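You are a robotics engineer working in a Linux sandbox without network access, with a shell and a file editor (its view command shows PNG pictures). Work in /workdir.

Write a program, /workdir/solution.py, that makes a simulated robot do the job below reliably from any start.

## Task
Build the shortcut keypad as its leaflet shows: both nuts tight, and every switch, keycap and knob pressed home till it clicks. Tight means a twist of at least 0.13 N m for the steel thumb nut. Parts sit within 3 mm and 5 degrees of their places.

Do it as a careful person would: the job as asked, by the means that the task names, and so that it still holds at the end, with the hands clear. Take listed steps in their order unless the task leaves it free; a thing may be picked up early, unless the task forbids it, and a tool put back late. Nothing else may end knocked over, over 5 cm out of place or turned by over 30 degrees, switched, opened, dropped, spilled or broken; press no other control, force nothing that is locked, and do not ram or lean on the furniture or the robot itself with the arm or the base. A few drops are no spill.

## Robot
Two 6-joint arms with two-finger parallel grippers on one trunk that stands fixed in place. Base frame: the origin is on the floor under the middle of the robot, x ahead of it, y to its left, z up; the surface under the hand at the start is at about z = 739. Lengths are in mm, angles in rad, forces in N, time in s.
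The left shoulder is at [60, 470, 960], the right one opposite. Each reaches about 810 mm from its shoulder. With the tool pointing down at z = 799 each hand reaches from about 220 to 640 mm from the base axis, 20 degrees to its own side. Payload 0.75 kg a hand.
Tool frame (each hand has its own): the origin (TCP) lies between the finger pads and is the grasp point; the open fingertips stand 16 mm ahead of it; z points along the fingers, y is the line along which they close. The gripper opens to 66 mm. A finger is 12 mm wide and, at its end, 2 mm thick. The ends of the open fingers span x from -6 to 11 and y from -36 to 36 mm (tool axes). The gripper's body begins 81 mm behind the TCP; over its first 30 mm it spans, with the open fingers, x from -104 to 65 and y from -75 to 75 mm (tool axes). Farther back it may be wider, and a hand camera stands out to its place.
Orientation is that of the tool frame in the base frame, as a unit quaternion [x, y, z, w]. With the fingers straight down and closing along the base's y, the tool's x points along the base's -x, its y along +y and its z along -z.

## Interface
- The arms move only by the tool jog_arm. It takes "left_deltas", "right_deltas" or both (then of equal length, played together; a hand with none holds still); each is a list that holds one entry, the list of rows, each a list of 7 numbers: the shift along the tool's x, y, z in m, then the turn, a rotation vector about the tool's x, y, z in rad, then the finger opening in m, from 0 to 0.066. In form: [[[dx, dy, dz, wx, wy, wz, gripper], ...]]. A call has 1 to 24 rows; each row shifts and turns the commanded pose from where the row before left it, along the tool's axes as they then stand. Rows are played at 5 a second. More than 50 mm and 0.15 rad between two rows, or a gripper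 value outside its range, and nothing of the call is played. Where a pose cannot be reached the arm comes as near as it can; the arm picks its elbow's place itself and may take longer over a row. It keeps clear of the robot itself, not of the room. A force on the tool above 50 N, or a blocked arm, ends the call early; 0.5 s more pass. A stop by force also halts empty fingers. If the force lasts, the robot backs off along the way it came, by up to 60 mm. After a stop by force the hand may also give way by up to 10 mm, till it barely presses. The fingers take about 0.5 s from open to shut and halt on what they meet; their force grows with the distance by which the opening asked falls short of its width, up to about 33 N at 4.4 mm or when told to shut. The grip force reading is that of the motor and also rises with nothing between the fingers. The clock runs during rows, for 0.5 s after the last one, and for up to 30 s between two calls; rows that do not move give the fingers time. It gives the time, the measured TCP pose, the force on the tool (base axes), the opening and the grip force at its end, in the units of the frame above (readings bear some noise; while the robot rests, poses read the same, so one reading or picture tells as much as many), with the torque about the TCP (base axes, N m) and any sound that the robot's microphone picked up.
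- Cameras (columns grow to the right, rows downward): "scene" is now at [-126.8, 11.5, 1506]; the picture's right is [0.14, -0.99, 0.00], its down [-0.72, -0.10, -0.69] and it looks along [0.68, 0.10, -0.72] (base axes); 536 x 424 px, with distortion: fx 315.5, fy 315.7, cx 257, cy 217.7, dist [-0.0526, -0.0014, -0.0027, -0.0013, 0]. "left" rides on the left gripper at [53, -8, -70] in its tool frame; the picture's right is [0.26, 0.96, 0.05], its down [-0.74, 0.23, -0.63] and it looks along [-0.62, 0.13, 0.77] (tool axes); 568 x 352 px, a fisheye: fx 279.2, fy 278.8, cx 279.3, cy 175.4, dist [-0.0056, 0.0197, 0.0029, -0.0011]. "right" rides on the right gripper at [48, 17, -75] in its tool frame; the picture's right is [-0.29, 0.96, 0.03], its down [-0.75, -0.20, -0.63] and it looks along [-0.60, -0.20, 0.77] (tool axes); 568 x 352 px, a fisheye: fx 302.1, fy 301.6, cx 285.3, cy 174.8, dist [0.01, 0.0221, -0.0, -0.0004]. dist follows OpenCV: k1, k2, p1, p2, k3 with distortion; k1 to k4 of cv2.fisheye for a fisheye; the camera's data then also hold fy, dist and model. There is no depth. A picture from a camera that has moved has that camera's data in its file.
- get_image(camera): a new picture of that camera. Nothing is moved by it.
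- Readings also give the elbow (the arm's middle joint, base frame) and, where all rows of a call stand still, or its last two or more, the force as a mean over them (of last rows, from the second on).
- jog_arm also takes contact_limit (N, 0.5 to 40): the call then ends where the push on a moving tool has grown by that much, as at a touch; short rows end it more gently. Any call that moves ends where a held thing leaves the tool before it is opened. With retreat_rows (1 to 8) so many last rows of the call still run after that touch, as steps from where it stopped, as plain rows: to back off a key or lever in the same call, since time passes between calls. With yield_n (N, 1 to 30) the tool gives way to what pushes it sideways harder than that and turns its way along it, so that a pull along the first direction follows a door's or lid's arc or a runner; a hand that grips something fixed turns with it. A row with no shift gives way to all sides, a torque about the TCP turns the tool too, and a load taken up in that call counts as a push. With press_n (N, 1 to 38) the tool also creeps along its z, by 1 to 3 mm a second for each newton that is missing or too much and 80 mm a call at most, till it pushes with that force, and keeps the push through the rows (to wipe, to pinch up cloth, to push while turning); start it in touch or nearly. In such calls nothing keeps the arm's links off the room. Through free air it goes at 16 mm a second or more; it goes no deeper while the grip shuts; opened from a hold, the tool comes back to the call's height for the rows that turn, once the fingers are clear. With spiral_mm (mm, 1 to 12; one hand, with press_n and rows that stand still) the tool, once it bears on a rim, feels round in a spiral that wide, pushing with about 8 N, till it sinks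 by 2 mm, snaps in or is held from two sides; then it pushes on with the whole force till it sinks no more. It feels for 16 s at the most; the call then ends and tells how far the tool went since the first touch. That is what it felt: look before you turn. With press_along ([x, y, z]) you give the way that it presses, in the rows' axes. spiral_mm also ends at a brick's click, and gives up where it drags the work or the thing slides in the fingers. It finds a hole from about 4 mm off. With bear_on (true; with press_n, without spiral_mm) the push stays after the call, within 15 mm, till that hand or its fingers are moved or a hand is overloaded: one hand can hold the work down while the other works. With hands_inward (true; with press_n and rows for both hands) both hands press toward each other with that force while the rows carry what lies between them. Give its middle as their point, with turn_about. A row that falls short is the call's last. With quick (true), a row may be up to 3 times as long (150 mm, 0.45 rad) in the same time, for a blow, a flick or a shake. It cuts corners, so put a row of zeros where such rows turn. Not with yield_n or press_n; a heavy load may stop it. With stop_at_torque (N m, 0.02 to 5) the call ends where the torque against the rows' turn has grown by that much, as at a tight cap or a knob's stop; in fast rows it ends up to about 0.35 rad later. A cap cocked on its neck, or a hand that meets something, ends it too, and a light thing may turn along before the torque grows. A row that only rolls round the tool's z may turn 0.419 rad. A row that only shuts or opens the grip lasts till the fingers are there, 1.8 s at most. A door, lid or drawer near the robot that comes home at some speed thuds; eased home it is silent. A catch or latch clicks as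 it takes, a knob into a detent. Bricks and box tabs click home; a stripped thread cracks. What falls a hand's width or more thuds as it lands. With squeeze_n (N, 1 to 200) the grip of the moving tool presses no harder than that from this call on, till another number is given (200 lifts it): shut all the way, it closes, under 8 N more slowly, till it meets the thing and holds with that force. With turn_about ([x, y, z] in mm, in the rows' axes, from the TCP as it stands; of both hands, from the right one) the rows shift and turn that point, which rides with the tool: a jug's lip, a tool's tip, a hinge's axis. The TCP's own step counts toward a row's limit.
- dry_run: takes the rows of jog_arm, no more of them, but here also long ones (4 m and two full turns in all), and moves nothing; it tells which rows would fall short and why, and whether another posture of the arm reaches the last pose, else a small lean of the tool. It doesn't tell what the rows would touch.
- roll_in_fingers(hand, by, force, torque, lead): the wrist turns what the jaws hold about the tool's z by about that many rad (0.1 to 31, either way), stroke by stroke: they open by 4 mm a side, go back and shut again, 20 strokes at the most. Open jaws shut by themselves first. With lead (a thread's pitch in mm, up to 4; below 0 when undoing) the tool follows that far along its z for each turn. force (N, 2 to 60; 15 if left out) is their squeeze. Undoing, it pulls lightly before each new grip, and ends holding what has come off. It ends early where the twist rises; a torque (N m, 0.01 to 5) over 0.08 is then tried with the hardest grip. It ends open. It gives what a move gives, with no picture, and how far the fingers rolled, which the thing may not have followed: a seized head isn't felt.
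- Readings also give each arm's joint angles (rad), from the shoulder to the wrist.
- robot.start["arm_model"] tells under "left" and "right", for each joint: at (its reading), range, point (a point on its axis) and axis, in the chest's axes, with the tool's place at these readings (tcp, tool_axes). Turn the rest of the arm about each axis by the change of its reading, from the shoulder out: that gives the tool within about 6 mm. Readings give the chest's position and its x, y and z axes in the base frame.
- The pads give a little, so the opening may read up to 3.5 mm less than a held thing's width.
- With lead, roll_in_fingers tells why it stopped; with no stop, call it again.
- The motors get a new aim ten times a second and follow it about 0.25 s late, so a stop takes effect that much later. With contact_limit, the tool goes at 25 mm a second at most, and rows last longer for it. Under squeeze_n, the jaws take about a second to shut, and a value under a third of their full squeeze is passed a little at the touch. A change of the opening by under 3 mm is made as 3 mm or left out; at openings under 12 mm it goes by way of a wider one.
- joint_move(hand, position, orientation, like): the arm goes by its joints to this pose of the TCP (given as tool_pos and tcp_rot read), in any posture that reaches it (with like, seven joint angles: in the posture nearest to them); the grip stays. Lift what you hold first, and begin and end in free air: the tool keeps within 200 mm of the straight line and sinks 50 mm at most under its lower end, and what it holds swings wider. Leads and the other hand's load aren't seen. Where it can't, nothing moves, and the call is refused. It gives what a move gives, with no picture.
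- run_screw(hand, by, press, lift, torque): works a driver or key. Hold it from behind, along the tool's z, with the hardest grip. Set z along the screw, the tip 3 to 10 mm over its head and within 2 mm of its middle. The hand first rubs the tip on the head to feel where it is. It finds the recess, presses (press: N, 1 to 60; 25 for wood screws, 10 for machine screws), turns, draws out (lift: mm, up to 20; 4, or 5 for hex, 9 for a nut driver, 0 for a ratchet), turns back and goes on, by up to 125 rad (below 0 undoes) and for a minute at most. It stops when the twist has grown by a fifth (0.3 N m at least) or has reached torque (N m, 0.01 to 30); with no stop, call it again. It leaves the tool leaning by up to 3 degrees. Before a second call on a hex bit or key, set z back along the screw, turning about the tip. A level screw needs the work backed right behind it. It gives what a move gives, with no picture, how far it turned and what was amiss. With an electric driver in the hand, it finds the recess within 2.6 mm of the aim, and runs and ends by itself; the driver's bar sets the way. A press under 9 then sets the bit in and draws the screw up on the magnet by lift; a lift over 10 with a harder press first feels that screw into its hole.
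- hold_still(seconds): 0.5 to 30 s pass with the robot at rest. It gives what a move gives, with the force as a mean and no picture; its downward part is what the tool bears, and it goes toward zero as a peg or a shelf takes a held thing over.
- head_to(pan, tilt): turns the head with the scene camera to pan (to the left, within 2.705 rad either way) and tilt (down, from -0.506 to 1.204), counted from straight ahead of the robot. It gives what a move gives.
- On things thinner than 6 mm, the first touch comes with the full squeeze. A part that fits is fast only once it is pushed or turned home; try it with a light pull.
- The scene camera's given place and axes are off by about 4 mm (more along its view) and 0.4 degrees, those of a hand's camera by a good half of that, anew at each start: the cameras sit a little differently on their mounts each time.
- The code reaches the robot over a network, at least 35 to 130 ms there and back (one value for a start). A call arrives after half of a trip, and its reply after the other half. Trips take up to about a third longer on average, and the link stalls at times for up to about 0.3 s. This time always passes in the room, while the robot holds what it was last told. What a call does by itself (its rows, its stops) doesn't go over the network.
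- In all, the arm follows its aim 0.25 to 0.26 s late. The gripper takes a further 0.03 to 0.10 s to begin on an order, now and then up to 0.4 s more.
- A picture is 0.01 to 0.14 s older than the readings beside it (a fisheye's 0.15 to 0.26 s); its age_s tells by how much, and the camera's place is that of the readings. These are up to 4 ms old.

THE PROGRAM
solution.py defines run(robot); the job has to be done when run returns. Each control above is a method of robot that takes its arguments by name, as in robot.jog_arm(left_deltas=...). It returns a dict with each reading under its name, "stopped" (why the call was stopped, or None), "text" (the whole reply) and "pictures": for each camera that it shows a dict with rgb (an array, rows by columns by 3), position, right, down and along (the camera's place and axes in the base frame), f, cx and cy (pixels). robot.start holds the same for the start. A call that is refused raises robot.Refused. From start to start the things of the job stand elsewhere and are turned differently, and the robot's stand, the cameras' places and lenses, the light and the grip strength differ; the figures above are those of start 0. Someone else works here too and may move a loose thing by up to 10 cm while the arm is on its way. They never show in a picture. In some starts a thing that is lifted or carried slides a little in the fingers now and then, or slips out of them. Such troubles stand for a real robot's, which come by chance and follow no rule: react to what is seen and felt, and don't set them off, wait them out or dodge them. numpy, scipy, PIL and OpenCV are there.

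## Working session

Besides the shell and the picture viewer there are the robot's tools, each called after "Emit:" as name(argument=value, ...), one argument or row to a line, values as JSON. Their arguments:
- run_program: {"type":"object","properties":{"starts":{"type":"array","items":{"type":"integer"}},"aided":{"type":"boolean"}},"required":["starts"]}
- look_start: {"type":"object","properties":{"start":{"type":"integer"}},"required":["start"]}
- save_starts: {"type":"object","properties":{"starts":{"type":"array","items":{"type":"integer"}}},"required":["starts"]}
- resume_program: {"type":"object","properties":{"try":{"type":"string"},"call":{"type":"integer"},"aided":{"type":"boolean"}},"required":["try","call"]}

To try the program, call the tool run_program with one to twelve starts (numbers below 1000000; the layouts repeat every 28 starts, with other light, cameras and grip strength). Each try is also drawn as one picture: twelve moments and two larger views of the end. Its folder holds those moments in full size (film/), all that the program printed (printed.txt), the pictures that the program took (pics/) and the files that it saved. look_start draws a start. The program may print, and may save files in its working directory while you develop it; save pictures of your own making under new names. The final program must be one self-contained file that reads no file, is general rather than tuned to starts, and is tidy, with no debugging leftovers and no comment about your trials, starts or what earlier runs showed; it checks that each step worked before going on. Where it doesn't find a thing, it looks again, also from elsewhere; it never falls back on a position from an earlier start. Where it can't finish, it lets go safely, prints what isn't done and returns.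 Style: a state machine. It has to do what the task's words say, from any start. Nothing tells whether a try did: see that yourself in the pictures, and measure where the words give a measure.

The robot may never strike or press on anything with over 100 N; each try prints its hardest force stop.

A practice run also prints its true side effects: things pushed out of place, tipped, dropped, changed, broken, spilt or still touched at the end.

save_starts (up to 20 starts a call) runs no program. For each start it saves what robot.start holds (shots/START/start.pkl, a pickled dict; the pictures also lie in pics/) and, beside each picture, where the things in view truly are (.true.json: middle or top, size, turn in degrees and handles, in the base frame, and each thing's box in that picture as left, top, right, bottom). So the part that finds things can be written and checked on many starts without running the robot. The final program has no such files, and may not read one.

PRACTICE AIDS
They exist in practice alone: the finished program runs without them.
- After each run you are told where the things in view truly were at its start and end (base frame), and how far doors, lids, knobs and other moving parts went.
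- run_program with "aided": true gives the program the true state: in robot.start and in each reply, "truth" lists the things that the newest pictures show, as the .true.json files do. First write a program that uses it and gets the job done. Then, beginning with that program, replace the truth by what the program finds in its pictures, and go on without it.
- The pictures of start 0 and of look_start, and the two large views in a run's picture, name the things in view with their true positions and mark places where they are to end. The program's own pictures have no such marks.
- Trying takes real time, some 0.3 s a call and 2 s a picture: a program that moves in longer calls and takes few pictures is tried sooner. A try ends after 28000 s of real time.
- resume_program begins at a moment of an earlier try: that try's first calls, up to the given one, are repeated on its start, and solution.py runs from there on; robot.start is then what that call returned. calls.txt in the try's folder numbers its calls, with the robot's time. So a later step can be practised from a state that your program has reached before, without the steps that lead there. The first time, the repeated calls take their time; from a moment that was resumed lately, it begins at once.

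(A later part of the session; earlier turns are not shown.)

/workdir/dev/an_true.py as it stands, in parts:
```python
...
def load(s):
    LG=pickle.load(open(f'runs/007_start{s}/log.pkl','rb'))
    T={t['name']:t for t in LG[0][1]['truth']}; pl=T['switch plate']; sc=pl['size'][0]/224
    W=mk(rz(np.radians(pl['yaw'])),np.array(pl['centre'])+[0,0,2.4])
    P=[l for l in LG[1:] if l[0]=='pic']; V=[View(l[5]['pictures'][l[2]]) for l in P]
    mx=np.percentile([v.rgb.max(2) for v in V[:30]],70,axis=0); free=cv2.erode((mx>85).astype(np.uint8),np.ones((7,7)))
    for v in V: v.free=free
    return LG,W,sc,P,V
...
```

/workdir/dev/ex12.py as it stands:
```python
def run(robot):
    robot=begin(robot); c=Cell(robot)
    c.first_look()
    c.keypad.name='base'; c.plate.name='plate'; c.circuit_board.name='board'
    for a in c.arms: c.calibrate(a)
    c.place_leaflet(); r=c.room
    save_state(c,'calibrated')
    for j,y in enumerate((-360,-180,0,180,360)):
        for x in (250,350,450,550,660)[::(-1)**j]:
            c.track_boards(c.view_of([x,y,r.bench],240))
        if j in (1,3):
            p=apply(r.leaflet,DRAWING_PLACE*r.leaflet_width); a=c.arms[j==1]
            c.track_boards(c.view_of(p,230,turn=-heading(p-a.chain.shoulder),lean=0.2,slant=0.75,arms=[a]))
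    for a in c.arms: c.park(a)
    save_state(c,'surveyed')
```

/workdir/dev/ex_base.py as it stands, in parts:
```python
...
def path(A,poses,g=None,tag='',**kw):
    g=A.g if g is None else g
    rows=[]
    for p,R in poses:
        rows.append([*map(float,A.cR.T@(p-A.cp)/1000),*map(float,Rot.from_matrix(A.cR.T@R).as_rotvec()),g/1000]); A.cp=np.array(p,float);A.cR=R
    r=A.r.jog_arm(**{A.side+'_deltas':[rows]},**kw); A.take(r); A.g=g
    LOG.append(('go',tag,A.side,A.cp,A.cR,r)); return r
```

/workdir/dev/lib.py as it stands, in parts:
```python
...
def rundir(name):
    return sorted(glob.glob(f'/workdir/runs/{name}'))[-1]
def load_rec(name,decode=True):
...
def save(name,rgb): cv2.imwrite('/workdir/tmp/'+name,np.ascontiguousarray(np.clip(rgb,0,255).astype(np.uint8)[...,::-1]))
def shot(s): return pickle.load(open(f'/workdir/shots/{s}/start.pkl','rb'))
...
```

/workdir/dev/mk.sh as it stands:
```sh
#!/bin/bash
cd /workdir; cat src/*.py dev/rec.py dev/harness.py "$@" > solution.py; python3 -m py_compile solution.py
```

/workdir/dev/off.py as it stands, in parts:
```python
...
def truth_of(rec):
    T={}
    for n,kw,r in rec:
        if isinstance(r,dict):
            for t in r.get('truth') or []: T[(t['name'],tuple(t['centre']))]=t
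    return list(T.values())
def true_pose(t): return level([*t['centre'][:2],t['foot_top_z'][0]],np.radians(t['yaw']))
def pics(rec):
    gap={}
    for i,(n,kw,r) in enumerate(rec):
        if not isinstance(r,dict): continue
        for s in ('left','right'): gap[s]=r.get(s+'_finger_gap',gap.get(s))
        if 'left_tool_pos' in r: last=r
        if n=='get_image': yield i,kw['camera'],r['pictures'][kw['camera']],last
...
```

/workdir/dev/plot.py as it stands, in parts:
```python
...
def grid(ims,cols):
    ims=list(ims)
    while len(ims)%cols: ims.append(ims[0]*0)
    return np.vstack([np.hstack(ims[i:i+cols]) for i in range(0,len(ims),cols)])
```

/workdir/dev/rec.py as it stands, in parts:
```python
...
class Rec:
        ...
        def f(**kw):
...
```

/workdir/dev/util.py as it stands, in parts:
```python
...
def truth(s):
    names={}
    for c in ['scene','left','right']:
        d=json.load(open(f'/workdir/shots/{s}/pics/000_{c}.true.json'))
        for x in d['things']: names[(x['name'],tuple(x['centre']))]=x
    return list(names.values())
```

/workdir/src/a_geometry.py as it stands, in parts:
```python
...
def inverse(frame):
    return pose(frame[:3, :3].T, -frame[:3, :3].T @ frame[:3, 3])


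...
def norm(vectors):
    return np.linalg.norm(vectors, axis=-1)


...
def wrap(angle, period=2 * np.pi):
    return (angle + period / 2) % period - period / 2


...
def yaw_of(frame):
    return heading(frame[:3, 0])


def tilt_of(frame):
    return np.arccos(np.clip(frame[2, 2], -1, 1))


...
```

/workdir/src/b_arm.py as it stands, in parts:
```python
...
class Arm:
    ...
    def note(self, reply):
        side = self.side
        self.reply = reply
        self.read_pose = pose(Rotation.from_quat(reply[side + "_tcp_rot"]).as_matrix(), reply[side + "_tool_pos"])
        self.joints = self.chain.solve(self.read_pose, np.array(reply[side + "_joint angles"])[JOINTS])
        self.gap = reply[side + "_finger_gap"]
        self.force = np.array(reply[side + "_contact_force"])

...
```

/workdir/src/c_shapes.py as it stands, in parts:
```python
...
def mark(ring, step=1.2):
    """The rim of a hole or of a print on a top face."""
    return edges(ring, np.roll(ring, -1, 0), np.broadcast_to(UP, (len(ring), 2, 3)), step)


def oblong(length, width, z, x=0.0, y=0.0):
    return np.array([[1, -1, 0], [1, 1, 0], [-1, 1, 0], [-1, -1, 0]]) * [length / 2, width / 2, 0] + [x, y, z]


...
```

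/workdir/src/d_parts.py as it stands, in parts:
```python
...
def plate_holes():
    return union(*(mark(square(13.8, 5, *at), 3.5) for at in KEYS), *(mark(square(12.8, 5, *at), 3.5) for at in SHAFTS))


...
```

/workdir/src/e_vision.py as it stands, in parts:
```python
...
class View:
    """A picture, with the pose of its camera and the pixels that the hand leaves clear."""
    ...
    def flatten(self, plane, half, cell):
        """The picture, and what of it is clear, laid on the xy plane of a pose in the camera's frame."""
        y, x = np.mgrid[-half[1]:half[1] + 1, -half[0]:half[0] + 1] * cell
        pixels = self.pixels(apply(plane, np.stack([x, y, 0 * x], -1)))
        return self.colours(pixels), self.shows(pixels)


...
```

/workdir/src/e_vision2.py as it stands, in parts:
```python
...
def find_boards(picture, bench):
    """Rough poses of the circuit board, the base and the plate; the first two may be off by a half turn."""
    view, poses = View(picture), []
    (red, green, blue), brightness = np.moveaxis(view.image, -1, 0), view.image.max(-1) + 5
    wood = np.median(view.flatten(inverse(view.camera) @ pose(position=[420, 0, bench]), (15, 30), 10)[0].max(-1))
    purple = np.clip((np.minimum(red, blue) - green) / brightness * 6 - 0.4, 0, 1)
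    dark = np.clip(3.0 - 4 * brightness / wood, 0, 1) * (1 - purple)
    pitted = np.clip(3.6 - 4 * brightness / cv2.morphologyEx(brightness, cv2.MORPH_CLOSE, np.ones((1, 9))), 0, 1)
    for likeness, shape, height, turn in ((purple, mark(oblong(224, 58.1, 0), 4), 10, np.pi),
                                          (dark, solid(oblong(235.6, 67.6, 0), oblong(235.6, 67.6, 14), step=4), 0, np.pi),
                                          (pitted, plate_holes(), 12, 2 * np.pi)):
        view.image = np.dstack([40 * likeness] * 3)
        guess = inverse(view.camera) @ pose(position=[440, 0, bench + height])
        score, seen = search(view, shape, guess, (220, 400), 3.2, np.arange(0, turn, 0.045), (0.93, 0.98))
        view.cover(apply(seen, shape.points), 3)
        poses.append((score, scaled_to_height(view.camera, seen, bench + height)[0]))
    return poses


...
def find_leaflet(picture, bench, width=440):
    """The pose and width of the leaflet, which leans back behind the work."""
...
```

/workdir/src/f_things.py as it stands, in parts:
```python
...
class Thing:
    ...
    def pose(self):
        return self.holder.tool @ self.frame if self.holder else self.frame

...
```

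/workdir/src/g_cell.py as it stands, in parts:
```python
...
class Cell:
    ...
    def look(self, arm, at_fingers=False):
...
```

```bash
cd /workdir && python3 - <<'E'
p='src/e_vision2.py'; s=open(p).read()
a=s.index('    wood = np.median'); b=s.index('        view.image = np.dstack')
s=s[:a]+'''    wood = np.median(view.flatten(inverse(view.camera) @ pose(position=[420, 0, bench]), (15, 30), 10)[0], (0, 1))
    purple = np.clip((np.minimum(red, blue) - green) / brightness * 6 - 0.3, 0, 1)
    grey = np.clip(np.minimum(3.6 - 4 * brightness / wood.max(), 1.5 - 2.5 * np.abs(red - blue) / np.ptp(wood)), 0, 1)
    pitted = np.clip(3.6 - 4 * brightness / cv2.morphologyEx(brightness, cv2.MORPH_CLOSE, np.ones((1, 9))), 0, 1)
    for likeness, shape, height, turn in ((purple, mark(oblong(224, 58.1, 0), 4), 10, np.pi),
                                          (grey, mark(oblong(235.6, 72, 9), 4), 0, np.pi),
                                          (pitted, plate_holes(), 12, 2 * np.pi)):
'''+s[b:]
open(p,'w').write(s)
E
cat > dev/t_head.py <<'E'
exec(open('dev/off.py').read())
import util
R=[]
def test(s,p):
    T={t['name']:t for t in util.truth(s)}; t0=time.time()
    out=[];r=[]
    for (sc,P),n in zip(find_boards(p,739),('keypad circuit board','keypad base','switch plate')):
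        d=P[:2,3]-T[n]['centre'][:2]; a=np.degrees(wrap(yaw_of(P)-np.radians(T[n]['yaw']),np.pi*(1+('plate' in n)))); r+=[sc,*d,a]
        out.append('%.2f %4.0f %4.0f %3.0f%s'%(sc,*d,a,' BAD' if norm(d)>28 or abs(a)>6 else '    '))
    sc,F,w=find_leaflet(p,T['keypad base']['foot_top_z'][0]); R.append(r+[sc])
    if 'BAD' in ''.join(out) or sc<0.6: print(s,' | '.join(out),'leaf %.2f'%sc,F[:2,3].round(),'%.0f %.0f %.2f'%(w,np.degrees(yaw_of(F)),tilt_of(F)),'%.1fs'%(time.time()-t0))
for s in (0,3,5,12,20,24): test(s,[p for i,cam,p,l in pics(load_rec(f'013_start{s}')) if cam=='scene'][1])
for s in (28,35): test(s,[p for i,cam,p,l in pics(load_rec(f'035_start{s}')) if cam=='scene'][0])
for s in sorted(int(x) for x in os.listdir('shots')): test(s,shot(s)['pictures']['scene'])
print(np.percentile(R,[0,5,50,95,100],axis=0))
E
cp -r shots/0 shots/28; python3 dev/t_head.py
```

```text
35 0.66  -25  -24   2 BAD | 0.45   -6    6   0     | 0.31    1   13   1     leaf 0.89 [572.  57.] 393 -87 1.07 2.4s
5 0.69    3   10   1     | 0.74    1   -7  -0     | 0.34   11    0  -1     leaf 0.40 [437.  16.] 388 -81 1.07 2.4s
10 0.71   -2  -29   0 BAD | 0.75  -17  -17  -0     | 0.29   -8   -5  -1     leaf 0.58 [566.  93.] 383 -87 1.07 2.4s
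35 0.67  -25  -24   2 BAD | 0.44   -6    6   0     | 0.30    1   13   1     leaf 0.68 [571.  58.] 393 -87 1.07 2.4s
38 0.71   -3   -5   0     | 0.71   -8   -5  -0     | 0.34   -2    1  -1     leaf 0.58 [578. 104.] 386 -85 1.07 2.5s
59 0.61    6  -16  -0     | 0.74   -5    6  -1     | 0.31    6    3   0     leaf 0.52 [606. 105.] 403 -87 1.07 2.4s
61 0.74   -3   10   1     | 0.71   -5   -4  -0     | 0.35    5    0  -1     leaf 0.27 [452.  60.] 313 -80 1.07 2.4s
63 0.63  -15  -33   2 BAD | 0.69    3   -4   0     | 0.36   10    1   1     leaf 0.71 [584.  46.] 399 -87 1.07 2.4s
66 0.72    3   -5  -2     | 0.74    1   -8  -0     | 0.32    4    4  -1     leaf 0.56 [585. 114.] 394 -88 1.07 2.4s
[[  0.56 -24.94 -32.62  -2.92   0.44 -24.8  -16.52  -1.76   0.21 -13.5  -10.22  -2.6    0.27]
 [  0.59 -15.21 -23.69  -2.71   0.56 -17.38  -9.8   -1.18   0.24  -7.26  -6.8   -1.93   0.57]
 [  0.71   5.2   -5.07   0.05   0.73  -1.24   0.09   0.08   0.31   5.72   3.78  -0.07   0.73]
 [  0.77  12.33  17.68   1.73   0.8    8.86  12.04   1.27   0.36  15.18  12.81   2.24   0.87]
 [  0.8   13.65  25.44   3.71   0.8   12.88  16.62   1.71   0.37  19.68  17.97   3.82   0.9 ]]
```

```bash
cd /workdir && cat > tmp/a.py <<'E'
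exec(open('dev/off.py').read())
p=[p for i,cam,p,l in pics(load_rec(f'035_start35')) if cam=='scene'][0]
view=View(p); bench=739
(red, green, blue), brightness = np.moveaxis(view.image, -1, 0), view.image.max(-1) + 5
wood = np.median(view.flatten(inverse(view.camera) @ pose(position=[420, 0, bench]), (15, 30), 10)[0], (0, 1)); print(wood,view.image[222,283],view.image[216,300],view.image[228,266])
grey = np.clip(np.minimum(3.6 - 4 * brightness / wood.max(), 1.5 - 2.5 * np.abs(red - blue) / np.ptp(wood)), 0, 1)
print(grey[210:238:2,255:315:3].round(1))
E
python3 tmp/a.py
```

```text
[170.74 136.53  82.26] [103.81  95.46  91.9 ] [99.26 89.94 87.31] [105.64  96.39  92.96]
[[0.  0.  0.  0.  0.  0.  0.  0.  0.  0.  0.  0.  0.  0.  0.  0.5 0.7 0.  0.  0. ]
 [0.  0.  0.  0.  0.  0.  0.  0.  0.  0.  0.  0.  0.  0.5 0.9 1.  1.  0.  0.  0. ]
 [0.  0.  0.  0.  0.  0.  0.  0.  0.  0.  0.  0.5 0.9 1.  1.  1.  1.  0.8 0.  0. ]
 [0.  0.  0.  0.  0.  0.  0.  0.  0.  0.4 0.9 1.  1.  1.  1.  1.  1.  1.  0.  0. ]
 [0.  0.  0.  0.  0.  0.  0.  0.4 0.9 1.  1.  1.  1.  1.  1.  1.  1.  1.  0.3 0. ]
 [0.  0.  0.  0.  0.  0.5 0.9 1.  1.  1.  1.  1.  1.  1.  1.  1.  0.7 0.2 0.  0. ]
 [0.  0.  0.  0.4 0.9 1.  1.  1.  1.  1.  1.  1.  1.  0.9 0.8 0.2 0.  0.  0.  0. ]
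 [0.  0.3 0.8 1.  1.  1.  1.  1.  1.  1.  1.  1.  0.7 0.2 0.  0.  0.  0.  0.  0. ]
 [0.  0.9 0.7 1.  1.  1.  1.  0.9 1.  1.  0.8 0.4 0.  0.  0.  0.  0.  0.  0.  0. ]
 [0.  0.8 1.  1.  1.  1.  0.9 0.9 0.8 0.3 0.  0.  0.  0.  0.  0.  0.  0.  0.  0. ]
 [0.  0.3 1.  1.  0.9 1.  0.7 0.5 0.  0.  0.  0.  0.  0.  0.  0.  0.  0.  0.  0. ]
 [0.  0.  1.  0.9 1.  0.6 0.  0.  0.  0.  0.  0.  0.  0.  0.  0.  0.  0.  0.  0. ]
 [0.  0.  0.9 0.7 0.2 0.  0.  0.  0.  0.  0.  0.  0.  0.  0.  0.  0.  0.  0.  0. ]
 [0.  0.  0.2 0.  0.  0.  0.  0.  0.  0.  0.  0.  0.  0.  0.  0.  0.  0.  0.  0. ]]
```

```bash
cd /workdir && sed -i 's/mark(oblong(235.6, 72, 9), 4)/mark(oblong(233, 67, 9), 4)/' src/e_vision2.py && sed -i 's/or sc<0.6/or sc<0.2/; s/norm(d)>28/norm(d)>38/' dev/t_head.py && python3 dev/t_head.py; dev/mk.sh dev/ex12.py
```

```text
[[  0.56 -24.94 -32.62  -2.92   0.61 -24.8  -16.52  -1.76   0.21 -13.5  -10.22  -2.6    0.27]
 [  0.59 -15.21 -23.69  -2.71   0.68 -17.38  -8.88  -1.34   0.24  -7.26  -6.8   -1.93   0.57]
 [  0.71   5.2   -5.07   0.05   0.78  -1.24   0.42  -0.02   0.31   5.72   3.78  -0.07   0.73]
 [  0.77  12.33  17.68   1.73   0.82   9.5   12.04   1.27   0.36  15.18  12.81   2.24   0.87]
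 [  0.8   13.65  25.44   3.71   0.83  15.56  16.62   1.71   0.37  19.68  17.97   3.82   0.9 ]]
```

Emit:
run_program(
  starts=[29,30,31,32,33,34,35,36,37,38,39,40],
  aided=true,
)

```text
start 29: the program ran to its end; ended at 163 s after 95 calls; force stops 0; side effects: none; picture: runs/038_start29/film.png
truly, at the start (base frame, mm): keypad base middle [494.0, -1.0, 752.0], turned -85.0 degrees; keypad circuit board middle [346.0, 177.0, 757.0], turned -64.0 degrees; switch plate middle [314.0, -191.0, 749.0], turned 76.0 degrees; steel thumb nut middle [465.0, -174.0, 742.0], turned 56.0 degrees; steel thumb nut middle [572.0, 221.0, 742.0], turned -149.0 degrees; green key switch middle [416.0, 35.0, 746.0], turned 60.0 degrees; orange key switch middle [461.0, 257.0, 752.0], turned 134.0 degrees; yellow key switch middle [394.0, -56.0, 746.0], turned 91.0 degrees; red key switch middle [448.0, 192.0, 752.0], turned 60.0 degrees; pink key switch middle [591.0, 260.0, 746.0], turned 177.0 degrees; blue key switch middle [492.0, 200.0, 752.0], turned 117.0 degrees; white key switch middle [524.0, 286.0, 746.0], turned 114.0 degrees; green keycap middle [400.0, -214.0, 742.0], turned 123.0 degrees; orange keycap middle [565.0, 89.0, 742.0], turned 62.0 degrees; yellow keycap middle [434.0, -232.0, 742.0], turned 84.0 degrees; red keycap middle [569.0, -257.0, 742.0], turned -85.0 degrees
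truly, at the end (base frame, mm): keypad base middle [494.0, -1.0, 752.0], turned -85.0 degrees; keypad circuit board middle [346.0, 177.0, 757.0], turned -64.0 degrees; switch plate middle [314.0, -191.0, 749.0], turned 76.0 degrees; steel thumb nut middle [572.0, 221.0, 742.0], turned -149.0 degrees; pink key switch middle [591.0, 260.0, 746.0], turned 177.0 degrees; white key switch middle [524.0, 286.0, 746.0], turned 114.0 degrees; green keycap middle [400.0, -214.0, 742.0], turned 123.0 degrees; orange keycap middle [565.0, 89.0, 742.0], turned 62.0 degrees; yellow keycap middle [434.0, -232.0, 742.0], turned 84.0 degrees; pink keycap middle [419.0, -95.0, 742.0], turned -84.0 degrees; white keycap middle [390.0, -349.0, 742.0], turned -166.0 degrees; black knob middle [261.0, 185.0, 745.0], turned -148.0 degrees; green shorts middle [379.0, 501.0, 768.0], its own corners (two of the hem, then the upper outer ends) [[334.0, 531.0, 738.0], [368.0, 420.0, 738.0], [414.0, 460.0, 741.0], [433.0, 495.0, 738.0]], the middle of its top edge [489.0, 482.0, 757.0], 23% lying open; power lead middle [427.0, -452.0, 739.0]; power plug middle [472.0, -523.0, 743.0], turned -117.0 degrees; blue network lead middle [475.0, -368.0, 740.0]

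start 30: the program ran to its end; ended at 153 s after 93 calls; force stops 0; side effects: none; picture: runs/038_start30/film.png
truly, at the start (base frame, mm): keypad base middle [531.0, 34.0, 744.0], turned -92.0 degrees; keypad circuit board middle [365.0, 137.0, 749.0], turned -90.0 degrees; switch plate middle [425.0, -112.0, 743.0], turned -91.0 degrees; steel thumb nut middle [530.0, -259.0, 734.0], turned -25.0 degrees; steel thumb nut middle [414.0, -268.0, 734.0], turned -9.0 degrees; pink key switch middle [545.0, 203.0, 744.0], turned 163.0 degrees; orange key switch middle [640.0, 169.0, 738.0], turned 19.0 degrees; yellow key switch middle [663.0, 277.0, 738.0], turned 9.0 degrees; red key switch middle [448.0, 88.0, 738.0], turned 126.0 degrees; green key switch middle [376.0, 283.0, 738.0], turned 161.0 degrees; blue key switch middle [452.0, 321.0, 738.0], turned -96.0 degrees; white key switch middle [524.0, 298.0, 744.0], turned -60.0 degrees; pink keycap middle [347.0, -247.0, 734.0], turned -11.0 degrees; orange keycap middle [446.0, 143.0, 734.0], turned 147.0 degrees; yellow keycap middle [560.0, -235.0, 734.0], turned -66.0 degrees; red keycap middle [545.0, -194.0, 734.0], turned 89.0 degrees
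truly, at the end (base frame, mm): keypad base middle [531.0, 34.0, 744.0], turned -92.0 degrees; keypad circuit board middle [365.0, 137.0, 749.0], turned -90.0 degrees; switch plate middle [425.0, -112.0, 743.0], turned -91.0 degrees; pink key switch middle [545.0, 203.0, 744.0], turned 163.0 degrees; orange key switch middle [640.0, 169.0, 738.0], turned 19.0 degrees; yellow key switch middle [663.0, 277.0, 738.0], turned 9.0 degrees; red key switch middle [448.0, 88.0, 738.0], turned 126.0 degrees; white key switch middle [524.0, 298.0, 744.0], turned -60.0 degrees; pink keycap middle [347.0, -247.0, 734.0], turned -11.0 degrees; white keycap middle [337.0, -193.0, 734.0], turned -38.0 degrees; black knob middle [599.0, -137.0, 737.0], turned -4.0 degrees; black knob middle [432.0, 57.0, 737.0], turned 162.0 degrees; green shorts middle [474.0, 530.0, 761.0], its own corners (two of the hem, then the upper outer ends) [[432.0, 562.0, 731.0], [458.0, 450.0, 731.0], [506.0, 487.0, 733.0], [527.0, 520.0, 731.0]], the middle of its top edge [583.0, 503.0, 749.0], 23% lying open; power lead middle [462.0, -497.0, 732.0]; blue network plug middle [504.0, -445.0, 735.0], turned -162.0 degrees; blue network lead middle [502.0, -360.0, 732.0]

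start 31: the program ran to its end; ended at 164 s after 95 calls; force stops 0; side effects: none; picture: runs/038_start31/film.png
truly, at the start (base frame, mm): keypad base middle [469.0, -45.0, 740.0], turned 96.0 degrees; keypad circuit board middle [330.0, 227.0, 745.0], turned -82.0 degrees; switch plate middle [315.0, -3.0, 738.0], turned 90.0 degrees; steel thumb nut middle [266.0, 269.0, 730.0], turned 94.0 degrees; steel thumb nut middle [555.0, -6.0, 730.0], turned 0.0 degrees; blue key switch middle [282.0, 371.0, 734.0], turned 10.0 degrees; orange key switch middle [498.0, 132.0, 734.0], turned -144.0 degrees; yellow key switch middle [417.0, 172.0, 734.0], turned -31.0 degrees; green key switch middle [275.0, 136.0, 734.0], turned 149.0 degrees; pink key switch middle [383.0, 294.0, 734.0], turned 92.0 degrees; red key switch middle [625.0, 341.0, 734.0], turned -56.0 degrees; white key switch middle [508.0, 275.0, 740.0], turned -118.0 degrees; blue keycap middle [451.0, -220.0, 730.0], turned 46.0 degrees; orange keycap middle [430.0, 117.0, 730.0], turned -164.0 degrees; yellow keycap middle [298.0, -139.0, 730.0], turned 127.0 degrees; green keycap middle [356.0, -183.0, 730.0], turned -122.0 degrees
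truly, at the end (base frame, mm): keypad base middle [469.0, -45.0, 740.0], turned 96.0 degrees; keypad circuit board middle [330.0, 227.0, 745.0], turned -82.0 degrees; switch plate middle [315.0, -3.0, 738.0], turned 90.0 degrees; steel thumb nut middle [266.0, 269.0, 730.0], turned 94.0 degrees; steel thumb nut middle [555.0, -6.0, 730.0], turned 0.0 degrees; blue key switch middle [282.0, 371.0, 734.0], turned 10.0 degrees; orange key switch middle [498.0, 132.0, 734.0], turned -144.0 degrees; green key switch middle [275.0, 136.0, 734.0], turned 149.0 degrees; pink key switch middle [383.0, 294.0, 734.0], turned 92.0 degrees; red key switch middle [625.0, 341.0, 734.0], turned -56.0 degrees; white key switch middle [508.0, 275.0, 740.0], turned -118.0 degrees; blue keycap middle [451.0, -220.0, 730.0], turned 46.0 degrees; orange keycap middle [430.0, 117.0, 730.0], turned -164.0 degrees; yellow keycap middle [298.0, -139.0, 730.0], turned 127.0 degrees; green keycap middle [356.0, -183.0, 730.0], turned -122.0 degrees; pink keycap middle [527.0, 88.0, 730.0], turned 16.0 degrees

start 32: the program ran to its end; ended at 168 s after 95 calls; force stops 0; side effects: none; picture: runs/038_start32/film.png
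truly, at the start (base frame, mm): keypad base middle [475.0, -86.0, 752.0], turned -95.0 degrees; keypad circuit board middle [287.0, -186.0, 747.0], turned 77.0 degrees; switch plate middle [338.0, 82.0, 759.0], turned -93.0 degrees; steel thumb nut middle [473.0, -448.0, 742.0], turned 71.0 degrees; steel thumb nut middle [362.0, -318.0, 742.0], turned 114.0 degrees; blue key switch middle [543.0, -18.0, 746.0], turned 152.0 degrees; orange key switch middle [569.0, 216.0, 746.0], turned -75.0 degrees; yellow key switch middle [542.0, 44.0, 746.0], turned -130.0 degrees; green key switch middle [617.0, 163.0, 746.0], turned -44.0 degrees; pink key switch middle [435.0, 184.0, 752.0], turned 89.0 degrees; red key switch middle [555.0, 88.0, 746.0], turned 128.0 degrees; white key switch middle [281.0, 98.0, 746.0], turned -23.0 degrees; blue keycap middle [370.0, -84.0, 742.0], turned -64.0 degrees; orange keycap middle [539.0, -87.0, 742.0], turned 169.0 degrees; yellow keycap middle [382.0, -151.0, 742.0], turned -127.0 degrees; green keycap middle [402.0, -264.0, 742.0], turned 149.0 degrees
truly, at the end (base frame, mm): keypad base middle [475.0, -86.0, 752.0], turned -95.0 degrees; keypad circuit board middle [287.0, -186.0, 747.0], turned 77.0 degrees; switch plate middle [338.0, 82.0, 759.0], turned -93.0 degrees; steel thumb nut middle [473.0, -448.0, 742.0], turned 71.0 degrees; steel thumb nut middle [362.0, -318.0, 742.0], turned 114.0 degrees; orange key switch middle [569.0, 216.0, 746.0], turned -75.0 degrees; yellow key switch middle [542.0, 44.0, 746.0], turned -130.0 degrees; green key switch middle [617.0, 163.0, 746.0], turned -44.0 degrees; red key switch middle [555.0, 88.0, 746.0], turned 128.0 degrees; white key switch middle [281.0, 98.0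, 746.0], turned -23.0 degrees; blue keycap middle [370.0, -84.0, 742.0], turned -64.0 degrees; orange keycap middle [539.0, -87.0, 742.0], turned 169.0 degrees; yellow keycap middle [382.0, -151.0, 742.0], turned -127.0 degrees; green keycap middle [402.0, -264.0, 742.0], turned 149.0 degrees; pink keycap middle [555.0, -353.0, 742.0], turned 91.0 degrees; red keycap middle [491.0, -239.0, 742.0], turned 93.0 degrees

start 33: the program ran to its end; ended at 148 s after 93 calls; force stops 0; side effects: none; picture: runs/038_start33/film.png
truly, at the start (base frame, mm): keypad base middle [502.0, 78.0, 755.0], turned -74.0 degrees; keypad circuit board middle [366.0, -99.0, 751.0], turned 100.0 degrees; switch plate middle [313.0, 185.0, 762.0], turned -81.0 degrees; steel thumb nut middle [477.0, -75.0, 745.0], turned 101.0 degrees; steel thumb nut middle [429.0, 37.0, 745.0], turned -140.0 degrees; green key switch middle [597.0, 378.0, 749.0], turned -74.0 degrees; orange key switch middle [349.0, 308.0, 749.0], turned 137.0 degrees; yellow key switch middle [492.0, 279.0, 756.0], turned -127.0 degrees; red key switch middle [319.0, 352.0, 749.0], turned 132.0 degrees; blue key switch middle [359.0, 248.0, 749.0], turned -68.0 degrees; pink key switch middle [417.0, 199.0, 749.0], turned -58.0 degrees; white key switch middle [383.0, 114.0, 749.0], turned 74.0 degrees; green keycap middle [461.0, -269.0, 745.0], turned -53.0 degrees; orange keycap middle [506.0, -154.0, 745.0], turned 129.0 degrees; yellow keycap middle [602.0, -164.0, 745.0], turned -177.0 degrees; red keycap middle [301.0, -73.0, 745.0], turned -170.0 degrees
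truly, at the end (base frame, mm): keypad base middle [502.0, 78.0, 755.0], turned -74.0 degrees; keypad circuit board middle [366.0, -99.0, 751.0], turned 100.0 degrees; switch plate middle [313.0, 185.0, 762.0], turned -81.0 degrees; steel thumb nut middle [477.0, -75.0, 745.0], turned 101.0 degrees; green key switch middle [597.0, 378.0, 749.0], turned -74.0 degrees; yellow key switch middle [492.0, 279.0, 756.0], turned -127.0 degrees; red key switch middle [319.0, 352.0, 749.0], turned 132.0 degrees; green keycap middle [461.0, -269.0, 745.0], turned -53.0 degrees; red keycap middle [301.0, -73.0, 745.0], turned -170.0 degrees; pink keycap middle [546.0, -98.0, 745.0], turned -1.0 degrees; white keycap middle [279.0, 22.0, 745.0], turned -47.0 degrees; black knob middle [355.0, 54.0, 748.0], turned -49.0 degrees; green shorts middle [301.0, 545.0, 772.0], its own corners (two of the hem, then the upper outer ends) [[254.0, 569.0, 742.0], [300.0, 463.0, 742.0], [341.0, 508.0, 744.0], [356.0, 545.0, 742.0]], the middle of its top edge [413.0, 538.0, 760.0], 23% lying open; power lead middle [507.0, -475.0, 744.0]; switch rack middle [465.0, 298.0, 744.0], turned -89.0 degrees; blue network lead middle [501.0, -336.0, 743.0]

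start 34: the program ran to its end; ended at 162 s after 94 calls; force stops 0; side effects: none; picture: runs/038_start34/film.png
truly, at the start (base frame, mm): keypad base middle [459.0, -68.0, 752.0], turned -91.0 degrees; keypad circuit board middle [278.0, 200.0, 756.0], turned 102.0 degrees; switch plate middle [339.0, -151.0, 750.0], turned -90.0 degrees; steel thumb nut middle [285.0, -145.0, 742.0], turned -5.0 degrees; steel thumb nut middle [545.0, -218.0, 742.0], turned -146.0 degrees; pink key switch middle [266.0, 63.0, 746.0], turned 59.0 degrees; orange key switch middle [363.0, 152.0, 746.0], turned -94.0 degrees; yellow key switch middle [464.0, 103.0, 746.0], turned 50.0 degrees; green key switch middle [524.0, 113.0, 746.0], turned -44.0 degrees; red key switch middle [368.0, 201.0, 746.0], turned 97.0 degrees; blue key switch middle [543.0, 150.0, 746.0], turned -99.0 degrees; white key switch middle [351.0, 286.0, 746.0], turned 27.0 degrees; pink keycap middle [277.0, -69.0, 742.0], turned -180.0 degrees; orange keycap middle [544.0, -27.0, 742.0], turned 45.0 degrees; yellow keycap middle [552.0, 91.0, 742.0], turned 78.0 degrees; green keycap middle [481.0, -251.0, 742.0], turned -74.0 degrees
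truly, at the end (base frame, mm): keypad base middle [459.0, -68.0, 752.0], turned -91.0 degrees; keypad circuit board middle [278.0, 200.0, 756.0], turned 102.0 degrees; switch plate middle [339.0, -151.0, 750.0], turned -90.0 degrees; steel thumb nut middle [285.0, -145.0, 742.0], turned -5.0 degrees; pink key switch middle [266.0, 63.0, 746.0], turned 59.0 degrees; green key switch middle [524.0, 113.0, 746.0], turned -44.0 degrees; blue key switch middle [543.0, 150.0, 746.0], turned -99.0 degrees; pink keycap middle [277.0, -69.0, 742.0], turned -180.0 degrees; yellow keycap middle [552.0, 91.0, 742.0], turned 78.0 degrees; green keycap middle [481.0, -251.0, 742.0], turned -74.0 degrees; red keycap middle [417.0, -230.0, 742.0], turned 84.0 degrees; white keycap middle [396.0, 79.0, 742.0], turned 3.0 degrees; black knob middle [319.0, -4.0, 745.0], turned 83.0 degrees; green shorts middle [356.0, 467.0, 768.0], its own corners (two of the hem, then the upper outer ends) [[312.0, 496.0, 738.0], [346.0, 386.0, 738.0], [392.0, 426.0, 741.0], [410.0, 461.0, 738.0]], the middle of its top edge [467.0, 448.0, 757.0], 23% lying open; blue network lead middle [441.0, -456.0, 740.0]; power lead middle [417.0, -556.0, 739.0]

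start 35: the program ran to its end; ended at 162 s after 95 calls; force stops 0; side effects: none; picture: runs/038_start35/film.png
truly, at the start (base frame, mm): keypad base middle [434.0, -18.0, 752.0], turned -67.0 degrees; keypad circuit board middle [581.0, 357.0, 747.0], turned -174.0 degrees; switch plate middle [320.0, -108.0, 750.0], turned 92.0 degrees; steel thumb nut middle [252.0, -30.0, 742.0], turned -169.0 degrees; steel thumb nut middle [516.0, -221.0, 742.0], turned -148.0 degrees; blue key switch middle [258.0, 98.0, 746.0], turned 22.0 degrees; yellow key switch middle [299.0, 315.0, 746.0], turned 152.0 degrees; green key switch middle [548.0, 51.0, 746.0], turned 15.0 degrees; pink key switch middle [250.0, 313.0, 746.0], turned -23.0 degrees; red key switch middle [356.0, 230.0, 746.0], turned 91.0 degrees; white key switch middle [376.0, 138.0, 746.0], turned 66.0 degrees; blue keycap middle [400.0, -269.0, 742.0], turned -28.0 degrees; orange keycap middle [415.0, -179.0, 742.0], turned 161.0 degrees; yellow keycap middle [511.0, -164.0, 742.0], turned -38.0 degrees; green keycap middle [263.0, -96.0, 742.0], turned 6.0 degrees; pink keycap middle [538.0, 0.0, 742.0], turned 174.0 degrees
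truly, at the end (base frame, mm): keypad base middle [434.0, -18.0, 752.0], turned -67.0 degrees; keypad circuit board middle [581.0, 357.0, 747.0], turned -174.0 degrees; switch plate middle [320.0, -108.0, 750.0], turned 92.0 degrees; green key switch middle [548.0, 51.0, 746.0], turned 15.0 degrees; blue keycap middle [400.0, -269.0, 742.0], turned -28.0 degrees; orange keycap middle [415.0, -179.0, 742.0], turned 161.0 degrees; green keycap middle [263.0, -96.0, 742.0], turned 6.0 degrees; white keycap middle [252.0, 17.0, 742.0], turned 133.0 degrees; green shorts middle [348.0, 529.0, 769.0], its own corners (two of the hem, then the upper outer ends) [[303.0, 558.0, 739.0], [338.0, 447.0, 739.0], [383.0, 488.0, 741.0], [402.0, 523.0, 739.0]], the middle of its top edge [458.0, 510.0, 757.0], 23% lying open; power lead middle [430.0, -510.0, 740.0]; blue network lead middle [444.0, -429.0, 741.0]; power plug middle [506.0, -474.0, 743.0], turned -88.0 degrees; blue network plug middle [478.0, -355.0, 744.0], turned -48.0 degrees; blue network plug middle [527.0, -418.0, 744.0], turned -64.0 degrees; power plug middle [511.0, -571.0, 743.0], turned -88.0 degrees; power plug middle [536.0, -510.0, 743.0], turned -92.0 degrees

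start 36: the program ran to its end; ended at 147 s after 93 calls; force stops 0; side effects: none; picture: runs/038_start36/film.png
truly, at the start (base frame, mm): keypad base middle [493.0, 134.0, 752.0], turned -88.0 degrees; keypad circuit board middle [318.0, 273.0, 757.0], turned 92.0 degrees; switch plate middle [331.0, -36.0, 749.0], turned 91.0 degrees; steel thumb nut middle [406.0, -73.0, 742.0], turned 161.0 degrees; steel thumb nut middle [403.0, 9.0, 742.0], turned 64.0 degrees; blue key switch middle [372.0, 378.0, 746.0], turned -172.0 degrees; orange key switch middle [493.0, 408.0, 746.0], turned 69.0 degrees; yellow key switch middle [551.0, 324.0, 746.0], turned 55.0 degrees; green key switch middle [367.0, 103.0, 746.0], turned 162.0 degrees; pink key switch middle [552.0, 242.0, 746.0], turned 122.0 degrees; red key switch middle [557.0, 68.0, 746.0], turned -115.0 degrees; white key switch middle [575.0, 394.0, 746.0], turned -27.0 degrees; blue keycap middle [523.0, -26.0, 742.0], turned -26.0 degrees; orange keycap middle [403.0, 75.0, 742.0], turned -79.0 degrees; yellow keycap middle [457.0, -100.0, 742.0], turned -126.0 degrees; green keycap middle [419.0, 180.0, 742.0], turned -161.0 degrees
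truly, at the end (base frame, mm): keypad base middle [493.0, 134.0, 752.0], turned -88.0 degrees; keypad circuit board middle [318.0, 273.0, 757.0], turned 92.0 degrees; switch plate middle [331.0, -36.0, 749.0], turned 91.0 degrees; steel thumb nut middle [406.0, -73.0, 742.0], turned 161.0 degrees; steel thumb nut middle [403.0, 9.0, 742.0], turned 64.0 degrees; blue key switch middle [372.0, 378.0, 746.0], turned -172.0 degrees; orange key switch middle [493.0, 408.0, 746.0], turned 69.0 degrees; yellow key switch middle [551.0, 324.0, 746.0], turned 55.0 degrees; green key switch middle [367.0, 103.0, 746.0], turned 162.0 degrees; pink key switch middle [552.0, 242.0, 746.0], turned 122.0 degrees; red key switch middle [557.0, 68.0, 746.0], turned -115.0 degrees; white key switch middle [575.0, 394.0, 746.0], turned -27.0 degrees; blue keycap middle [523.0, -26.0, 742.0], turned -26.0 degrees; orange keycap middle [403.0, 75.0, 742.0], turned -79.0 degrees; yellow keycap middle [457.0, -100.0, 742.0], turned -126.0 degrees; green keycap middle [419.0, 180.0, 742.0], turned -161.0 degrees

start 37: the program ran to its end; ended at 161 s after 95 calls; force stops 0; side effects: none; picture: runs/038_start37/film.png
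truly, at the start (base frame, mm): keypad base middle [474.0, 52.0, 751.0], turned 91.0 degrees; keypad circuit board middle [282.0, 250.0, 756.0], turned -92.0 degrees; switch plate middle [339.0, -83.0, 749.0], turned -73.0 degrees; steel thumb nut middle [371.0, 158.0, 742.0], turned 155.0 degrees; steel thumb nut middle [483.0, -131.0, 742.0], turned 83.0 degrees; blue key switch middle [418.0, 355.0, 752.0], turned -9.0 degrees; orange key switch middle [479.0, 200.0, 746.0], turned 19.0 degrees; yellow key switch middle [447.0, 198.0, 746.0], turned 23.0 degrees; green key switch middle [573.0, 353.0, 746.0], turned -147.0 degrees; pink key switch middle [291.0, 372.0, 746.0], turned -170.0 degrees; red key switch middle [390.0, 100.0, 746.0], turned -83.0 degrees; white key switch middle [352.0, 264.0, 746.0], turned -72.0 degrees; blue keycap middle [438.0, -112.0, 742.0], turned -113.0 degrees; orange keycap middle [337.0, -217.0, 742.0], turned 6.0 degrees; yellow keycap middle [408.0, 62.0, 742.0], turned -135.0 degrees; green keycap middle [542.0, 83.0, 742.0], turned 103.0 degrees
truly, at the end (base frame, mm): keypad base middle [474.0, 52.0, 751.0], turned 91.0 degrees; keypad circuit board middle [282.0, 250.0, 756.0], turned -92.0 degrees; switch plate middle [339.0, -83.0, 749.0], turned -73.0 degrees; orange key switch middle [479.0, 200.0, 746.0], turned 19.0 degrees; yellow key switch middle [447.0, 198.0, 746.0], turned 23.0 degrees; green key switch middle [573.0, 353.0, 746.0], turned -147.0 degrees; pink key switch middle [291.0, 372.0, 746.0], turned -170.0 degrees; blue keycap middle [438.0, -112.0, 742.0], turned -113.0 degrees; orange keycap middle [337.0, -217.0, 742.0], turned 6.0 degrees; yellow keycap middle [408.0, 62.0, 742.0],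 turned -135.0 degrees; green keycap middle [542.0, 83.0, 742.0], turned 103.0 degrees; pink keycap middle [540.0, -142.0, 742.0], turned -77.0 degrees; red keycap middle [548.0, -174.0, 742.0], turned -79.0 degrees; white keycap middle [550.0, -28.0, 742.0], turned 138.0 degrees; black knob middle [266.0, -83.0, 745.0], turned -35.0 degrees; green shorts middle [308.0, 560.0, 768.0], its own corners (two of the hem, then the upper outer ends) [[261.0, 585.0, 738.0], [305.0, 478.0, 738.0], [346.0, 522.0, 741.0], [362.0, 559.0, 738.0]], the middle of its top edge [420.0, 550.0, 757.0], 23% lying open

start 38: the program ran to its end; ended at 163 s after 95 calls; force stops 0; side effects: none; picture: runs/038_start38/film.png
truly, at the start (base frame, mm): keypad base middle [490.0, 88.0, 743.0], turned -79.0 degrees; keypad circuit board middle [296.0, 234.0, 747.0], turned -90.0 degrees; switch plate middle [323.0, -42.0, 741.0], turned 89.0 degrees; steel thumb nut middle [462.0, 412.0, 733.0], turned -1.0 degrees; steel thumb nut middle [425.0, 95.0, 733.0], turned -27.0 degrees; pink key switch middle [297.0, 376.0, 737.0], turned 47.0 degrees; orange key switch middle [561.0, 381.0, 737.0], turned 39.0 degrees; yellow key switch middle [532.0, 328.0, 737.0], turned -74.0 degrees; green key switch middle [455.0, 241.0, 737.0], turned 5.0 degrees; blue key switch middle [407.0, 369.0, 743.0], turned 7.0 degrees; white key switch middle [261.0, 83.0, 737.0], turned -147.0 degrees; pink keycap middle [399.0, -188.0, 733.0], turned -100.0 degrees; orange keycap middle [587.0, -158.0, 733.0], turned 145.0 degrees; yellow keycap middle [408.0, 178.0, 733.0], turned -16.0 degrees; green keycap middle [470.0, -144.0, 733.0], turned 69.0 degrees; red keycap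 middle [432.0, -36.0, 733.0], turned -140.0 degrees
truly, at the end (base frame, mm): keypad base middle [490.0, 88.0, 743.0], turned -79.0 degrees; keypad circuit board middle [296.0, 234.0, 747.0], turned -90.0 degrees; switch plate middle [323.0, -42.0, 741.0], turned 89.0 degrees; orange key switch middle [561.0, 381.0, 737.0], turned 39.0 degrees; yellow key switch middle [532.0, 328.0, 737.0], turned -74.0 degrees; red key switch middle [640.0, 432.0, 737.0], turned -71.0 degrees; pink keycap middle [399.0, -188.0, 733.0], turned -100.0 degrees; yellow keycap middle [408.0, 178.0, 733.0], turned -16.0 degrees; red keycap middle [432.0, -36.0, 733.0], turned -140.0 degrees; blue keycap middle [382.0, 77.0, 733.0], turned -26.0 degrees; white keycap middle [264.0, -74.0, 733.0], turned -51.0 degrees; black knob middle [389.0, -134.0, 736.0], turned -146.0 degrees; green shorts middle [343.0, 605.0, 759.0], its own corners (two of the hem, then the upper outer ends) [[299.0, 634.0, 729.0], [334.0, 523.0, 729.0], [379.0, 564.0, 732.0], [397.0, 599.0, 729.0]], the middle of its top edge [454.0, 586.0, 748.0], 23% lying open; power lead middle [406.0, -415.0, 730.0]; power plug middle [471.0, -489.0, 734.0], turned -112.0 degrees; blue network lead middle [431.0, -341.0, 731.0]

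start 39: the program ran to its end; ended at 156 s after 93 calls; force stops 0; side effects: none; picture: runs/038_start39/film.png
truly, at the start (base frame, mm): keypad base middle [559.0, -103.0, 748.0], turned 97.0 degrees; keypad circuit board middle [364.0, -204.0, 743.0], turned 93.0 degrees; switch plate middle [488.0, 86.0, 751.0], turned 28.0 degrees; steel thumb nut middle [712.0, -302.0, 738.0], turned -108.0 degrees; steel thumb nut middle [480.0, -398.0, 738.0], turned 34.0 degrees; blue key switch middle [628.0, -25.0, 742.0], turned -105.0 degrees; orange key switch middle [479.0, -55.0, 742.0], turned -48.0 degrees; yellow key switch middle [432.0, 189.0, 742.0], turned -168.0 degrees; green key switch middle [382.0, 155.0, 742.0], turned 113.0 degrees; pink key switch middle [333.0, 235.0, 742.0], turned 125.0 degrees; red key switch middle [438.0, -42.0, 742.0], turned -156.0 degrees; white key switch middle [624.0, 148.0, 742.0], turned -164.0 degrees; blue keycap middle [550.0, 46.0, 738.0], turned -31.0 degrees; orange keycap middle [703.0, 231.0, 738.0], turned 176.0 degrees; yellow keycap middle [453.0, -120.0, 738.0], turned 58.0 degrees; green keycap middle [688.0, -387.0, 738.0], turned 91.0 degrees
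truly, at the end (base frame, mm): keypad base middle [559.0, -103.0, 748.0], turned 97.0 degrees; keypad circuit board middle [364.0, -204.0, 743.0], turned 93.0 degrees; switch plate middle [488.0, 86.0, 751.0], turned 28.0 degrees; steel thumb nut middle [480.0, -398.0, 738.0], turned 34.0 degrees; blue key switch middle [628.0, -25.0, 742.0], turned -105.0 degrees; orange key switch middle [479.0, -55.0, 742.0], turned -48.0 degrees; red key switch middle [438.0, -42.0, 742.0], turned -156.0 degrees; white key switch middle [624.0, 148.0, 742.0], turned -164.0 degrees; blue keycap middle [550.0, 46.0, 738.0], turned -31.0 degrees; orange keycap middle [703.0, 231.0, 738.0], turned 176.0 degrees; yellow keycap middle [453.0, -120.0, 738.0], turned 58.0 degrees; green keycap middle [688.0, -387.0, 738.0], turned 91.0 degrees; pink keycap middle [434.0, -184.0, 738.0], turned -159.0 degrees; black knob middle [338.0, -28.0, 741.0], turned 124.0 degrees; green shorts middle [426.0, 425.0, 764.0], its own corners (two of the hem, then the upper outer ends) [[382.0, 454.0, 734.0], [417.0, 344.0, 734.0], [462.0, 385.0, 736.0], [480.0, 420.0, 734.0]], the middle of its top edge [537.0, 407.0, 752.0], 23% lying open; blue network lead middle [515.0, -497.0, 736.0]

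start 40: the program ran to its end; ended at 148 s after 93 calls; force stops 0; side effects: none; picture: runs/038_start40/film.png
truly, at the start (base frame, mm): keypad base middle [455.0, 37.0, 742.0], turned -86.0 degrees; keypad circuit board middle [310.0, 190.0, 747.0], turned -94.0 degrees; switch plate middle [322.0, -120.0, 740.0], turned -85.0 degrees; steel thumb nut middle [656.0, -302.0, 732.0], turned 126.0 degrees; steel thumb nut middle [348.0, 267.0, 732.0], turned 89.0 degrees; green key switch middle [540.0, 14.0, 736.0], turned -168.0 degrees; yellow key switch middle [555.0, 354.0, 736.0], turned 112.0 degrees; red key switch middle [360.0, 152.0, 736.0], turned 42.0 degrees; blue key switch middle [474.0, 265.0, 742.0], turned 57.0 degrees; pink key switch middle [617.0, 305.0, 736.0], turned -91.0 degrees; white key switch middle [489.0, 353.0, 736.0], turned 153.0 degrees; green keycap middle [486.0, -251.0, 732.0], turned 65.0 degrees; orange keycap middle [567.0, -258.0, 732.0], turned 89.0 degrees; yellow keycap middle [518.0, 94.0, 732.0], turned -51.0 degrees; red keycap middle [545.0, -43.0, 732.0], turned 89.0 degrees; blue keycap middle [436.0, -187.0, 732.0], turned 176.0 degrees
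truly, at the end (base frame, mm): keypad base middle [455.0, 37.0, 742.0], turned -86.0 degrees; keypad circuit board middle [310.0, 190.0, 747.0], turned -94.0 degrees; switch plate middle [322.0, -120.0, 740.0], turned -85.0 degrees; orange key switch middle [588.0, 263.0, 739.0], turned 14.0 degrees; yellow key switch middle [555.0, 354.0, 736.0], turned 112.0 degrees; red key switch middle [360.0, 152.0, 736.0], turned 42.0 degrees; blue key switch middle [474.0, 265.0, 742.0], turned 57.0 degrees; pink key switch middle [617.0, 305.0, 736.0], turned -91.0 degrees; white key switch middle [489.0, 353.0, 736.0], turned 153.0 degrees; green keycap middle [486.0, -251.0, 732.0], turned 65.0 degrees; orange keycap middle [567.0, -258.0, 732.0], turned 89.0 degrees; yellow keycap middle [518.0, 94.0, 732.0], turned -51.0 degrees; red keycap middle [545.0, -43.0, 732.0], turned 89.0 degrees; blue keycap middle [436.0, -187.0, 732.0], turned 176.0 degrees; pink keycap middle [550.0, -115.0, 732.0], turned -117.0 degrees; white keycap middle [339.0, 14.0, 732.0], turned 83.0 degrees
```

```bash
cd /workdir
cat > dev/sv.py <<'E'
exec(open('/workdir/dev/off.py').read())
class _U(pickle.Unpickler):
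    def persistent_load(s,p): return None if p[0]=='robot' else globals()[p[1]]
class Replay:
    def get_image(s,camera): return {'pictures':{camera:s.p}}
def survey_of(s,run='03[58]',upto=None):
    d=rundir(f'{run}_start{s}'); st=sorted(int(f.split('_')[-1][:-4]) for f in glob.glob(d+'/state_*'))
    c=_U(open(f'{d}/state_{upto or st[-1]}.pkl','rb')).load(); c.robot=Replay(); rec=load_rec(os.path.basename(d)); views=[]
    for i,cam,p,l in pics(rec):
        if cam=='scene' or rec[i][2]['n']>(upto or 1e9): continue
        a=c.arms[cam=='right']; a.note(l); a.errors[a.DRIFT]=0; c.robot.p=p; v=c.look(a); v.n=rec[i][2]['n']; v.calib=v.n<=st[0]; views.append(v)
    T=truth_of([e for e in rec if isinstance(e[2],dict) and e[2]['n']<=(upto or 1e9)])
    return c,views,T
def small(T): return [t for t in T if any(w in t['name'] for w in ('key switch','keycap','knob','nut'))]
ALL=list(range(28,41))
E
cat > tmp/a.py <<'E'
exec(open('dev/sv.py').read())
DEG=np.array([1,1,1,57.3,57.3,57.3]); ims=[]
for s in ALL:
    c,views,T=survey_of(s); N={t['name']:t for t in T}
    print(s,len(small(T)),'%.3f'%c.estimate.scale,*[(np.r_[t.pose[:3,3]-true_pose(N[n])[:3,3],57.3*wrap(yaw_of(t.pose)-yaw_of(true_pose(N[n]))),t.lead]).round(1) for t,n in ((c.keypad,'keypad base'),(c.circuit_board,'keypad circuit board'),(c.plate,'switch plate'))],[(t['name'],t['tilt'],t['centre']) for t in T if t.get('tilt',0)>3 and 'plug' not in t['name']])
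    r=c.room; acc=0; W=1e-9
    for v in views:
        cam=v.camera; im,ok=v.flatten(inverse(cam)@pose(position=[480,0,r.bench+3]),(160,270),2.0)
        y,x=np.mgrid[-270:271,-160:161]*2.0; d=np.sqrt((x+480-cam[0,3])**2+(y-cam[1,3])**2+(cam[2,3]-r.bench)**2); w=ok*((cam[2,3]-r.bench)/d*200/d)**12
        acc=acc+im*w[...,None]; W=W+w
    ims.append((acc/W[...,None]).transpose(1,0,2)[::-1,::-1])
save('m.png',grid(ims[1:],3))
E
python3 tmp/a.py
```

```text
28 18 0.961 [ 7.5 -1.2 -0.9 -0.3  0.9] [ 6.1 -1.4 -1.8 -0.2  0.9] [ 7.  -1.  -0.7 -0.4  1. ] []
29 17 0.986 [-4.8 -1.8 -4.4  0.1  0.8] [-4.3 -1.5 -3.1 -0.5  0.9] [-5.1 -1.4 -1.4  0.2  1.2] []
30 17 0.964 [3.5 5.5 1.7 0.3 0.8] [1.3 4.4 1.3 0.4 0.9] [3.6 3.4 2.2 0.5 1.1] []
31 16 0.941 [ 1.1 -3.8  2.1 -0.1  0.9] [-0.4 -3.5  0.5  0.3  0.9] [-0.  -3.8  1.4  0.1  1. ] []
32 16 0.981 [1.4 2.2 1.2 0.  0.9] [ 1.6  0.6 -0.2  0.2  1. ] [-0.3  1.5 -0.3  0.2  1.1] []
33 17 0.983 [4.  1.  0.9 0.3 0.9] [4.7 0.  0.4 0.2 0.8] [ 2.6  0.2 -0.2  0.1  1.1] []
34 18 0.975 [-6.3 -0.1 -0.3 -0.2  0.8] [-7.  -0.5  9.   0.4  1. ] [-5.9  0.2  0.1  0.3  1.2] [('keypad circuit board', 4, [278.0, 200.0, 756.0])]
35 18 0.927 [ 3.1 -5.2 -2.8 -0.3  0.9] [ 4.1 -6.6 -0.6 -0.3  0.9] [ 0.1 -4.8 -0.7 -0.3  0.8] []
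36 13 0.996 [-0.7 -0.9 -2.4 -0.2  0.8] [-1.6  0.2 -2.6  0.3  0.8] [-1.6 -0.9 -2.1 -0.7  0.9] []
37 17 0.932 [-1.1 -4.7 -0.7 -0.5  0.8] [ 1.  -1.5  4.4 -1.1  0.9] [ 1.9 -3.8 -5.6 -0.6  0.8] []
38 18 0.981 [-2.   0.1  1.2 -0.1  0.9] [-2.7  1.6  6.9  0.   0.9] [-2.1  0.6  1.5 -0.4  1.1] []
39 18 0.989 [-4.5 -2.9  4.8 -0.2  0.8] [-5.8 -2.   2.3 -0.4  1. ] [-4.  -1.6 12.5 -0.   0.8] [('switch plate', 6, [488.0, 86.0, 751.0])]
40 16 0.927 [-1.1 -1.5  3.8 -0.5  0.8] [-0.2 -0.3  3.8 -0.5  0.8] [-0.9 -0.2  5.1 -0.3  1.1] []
```

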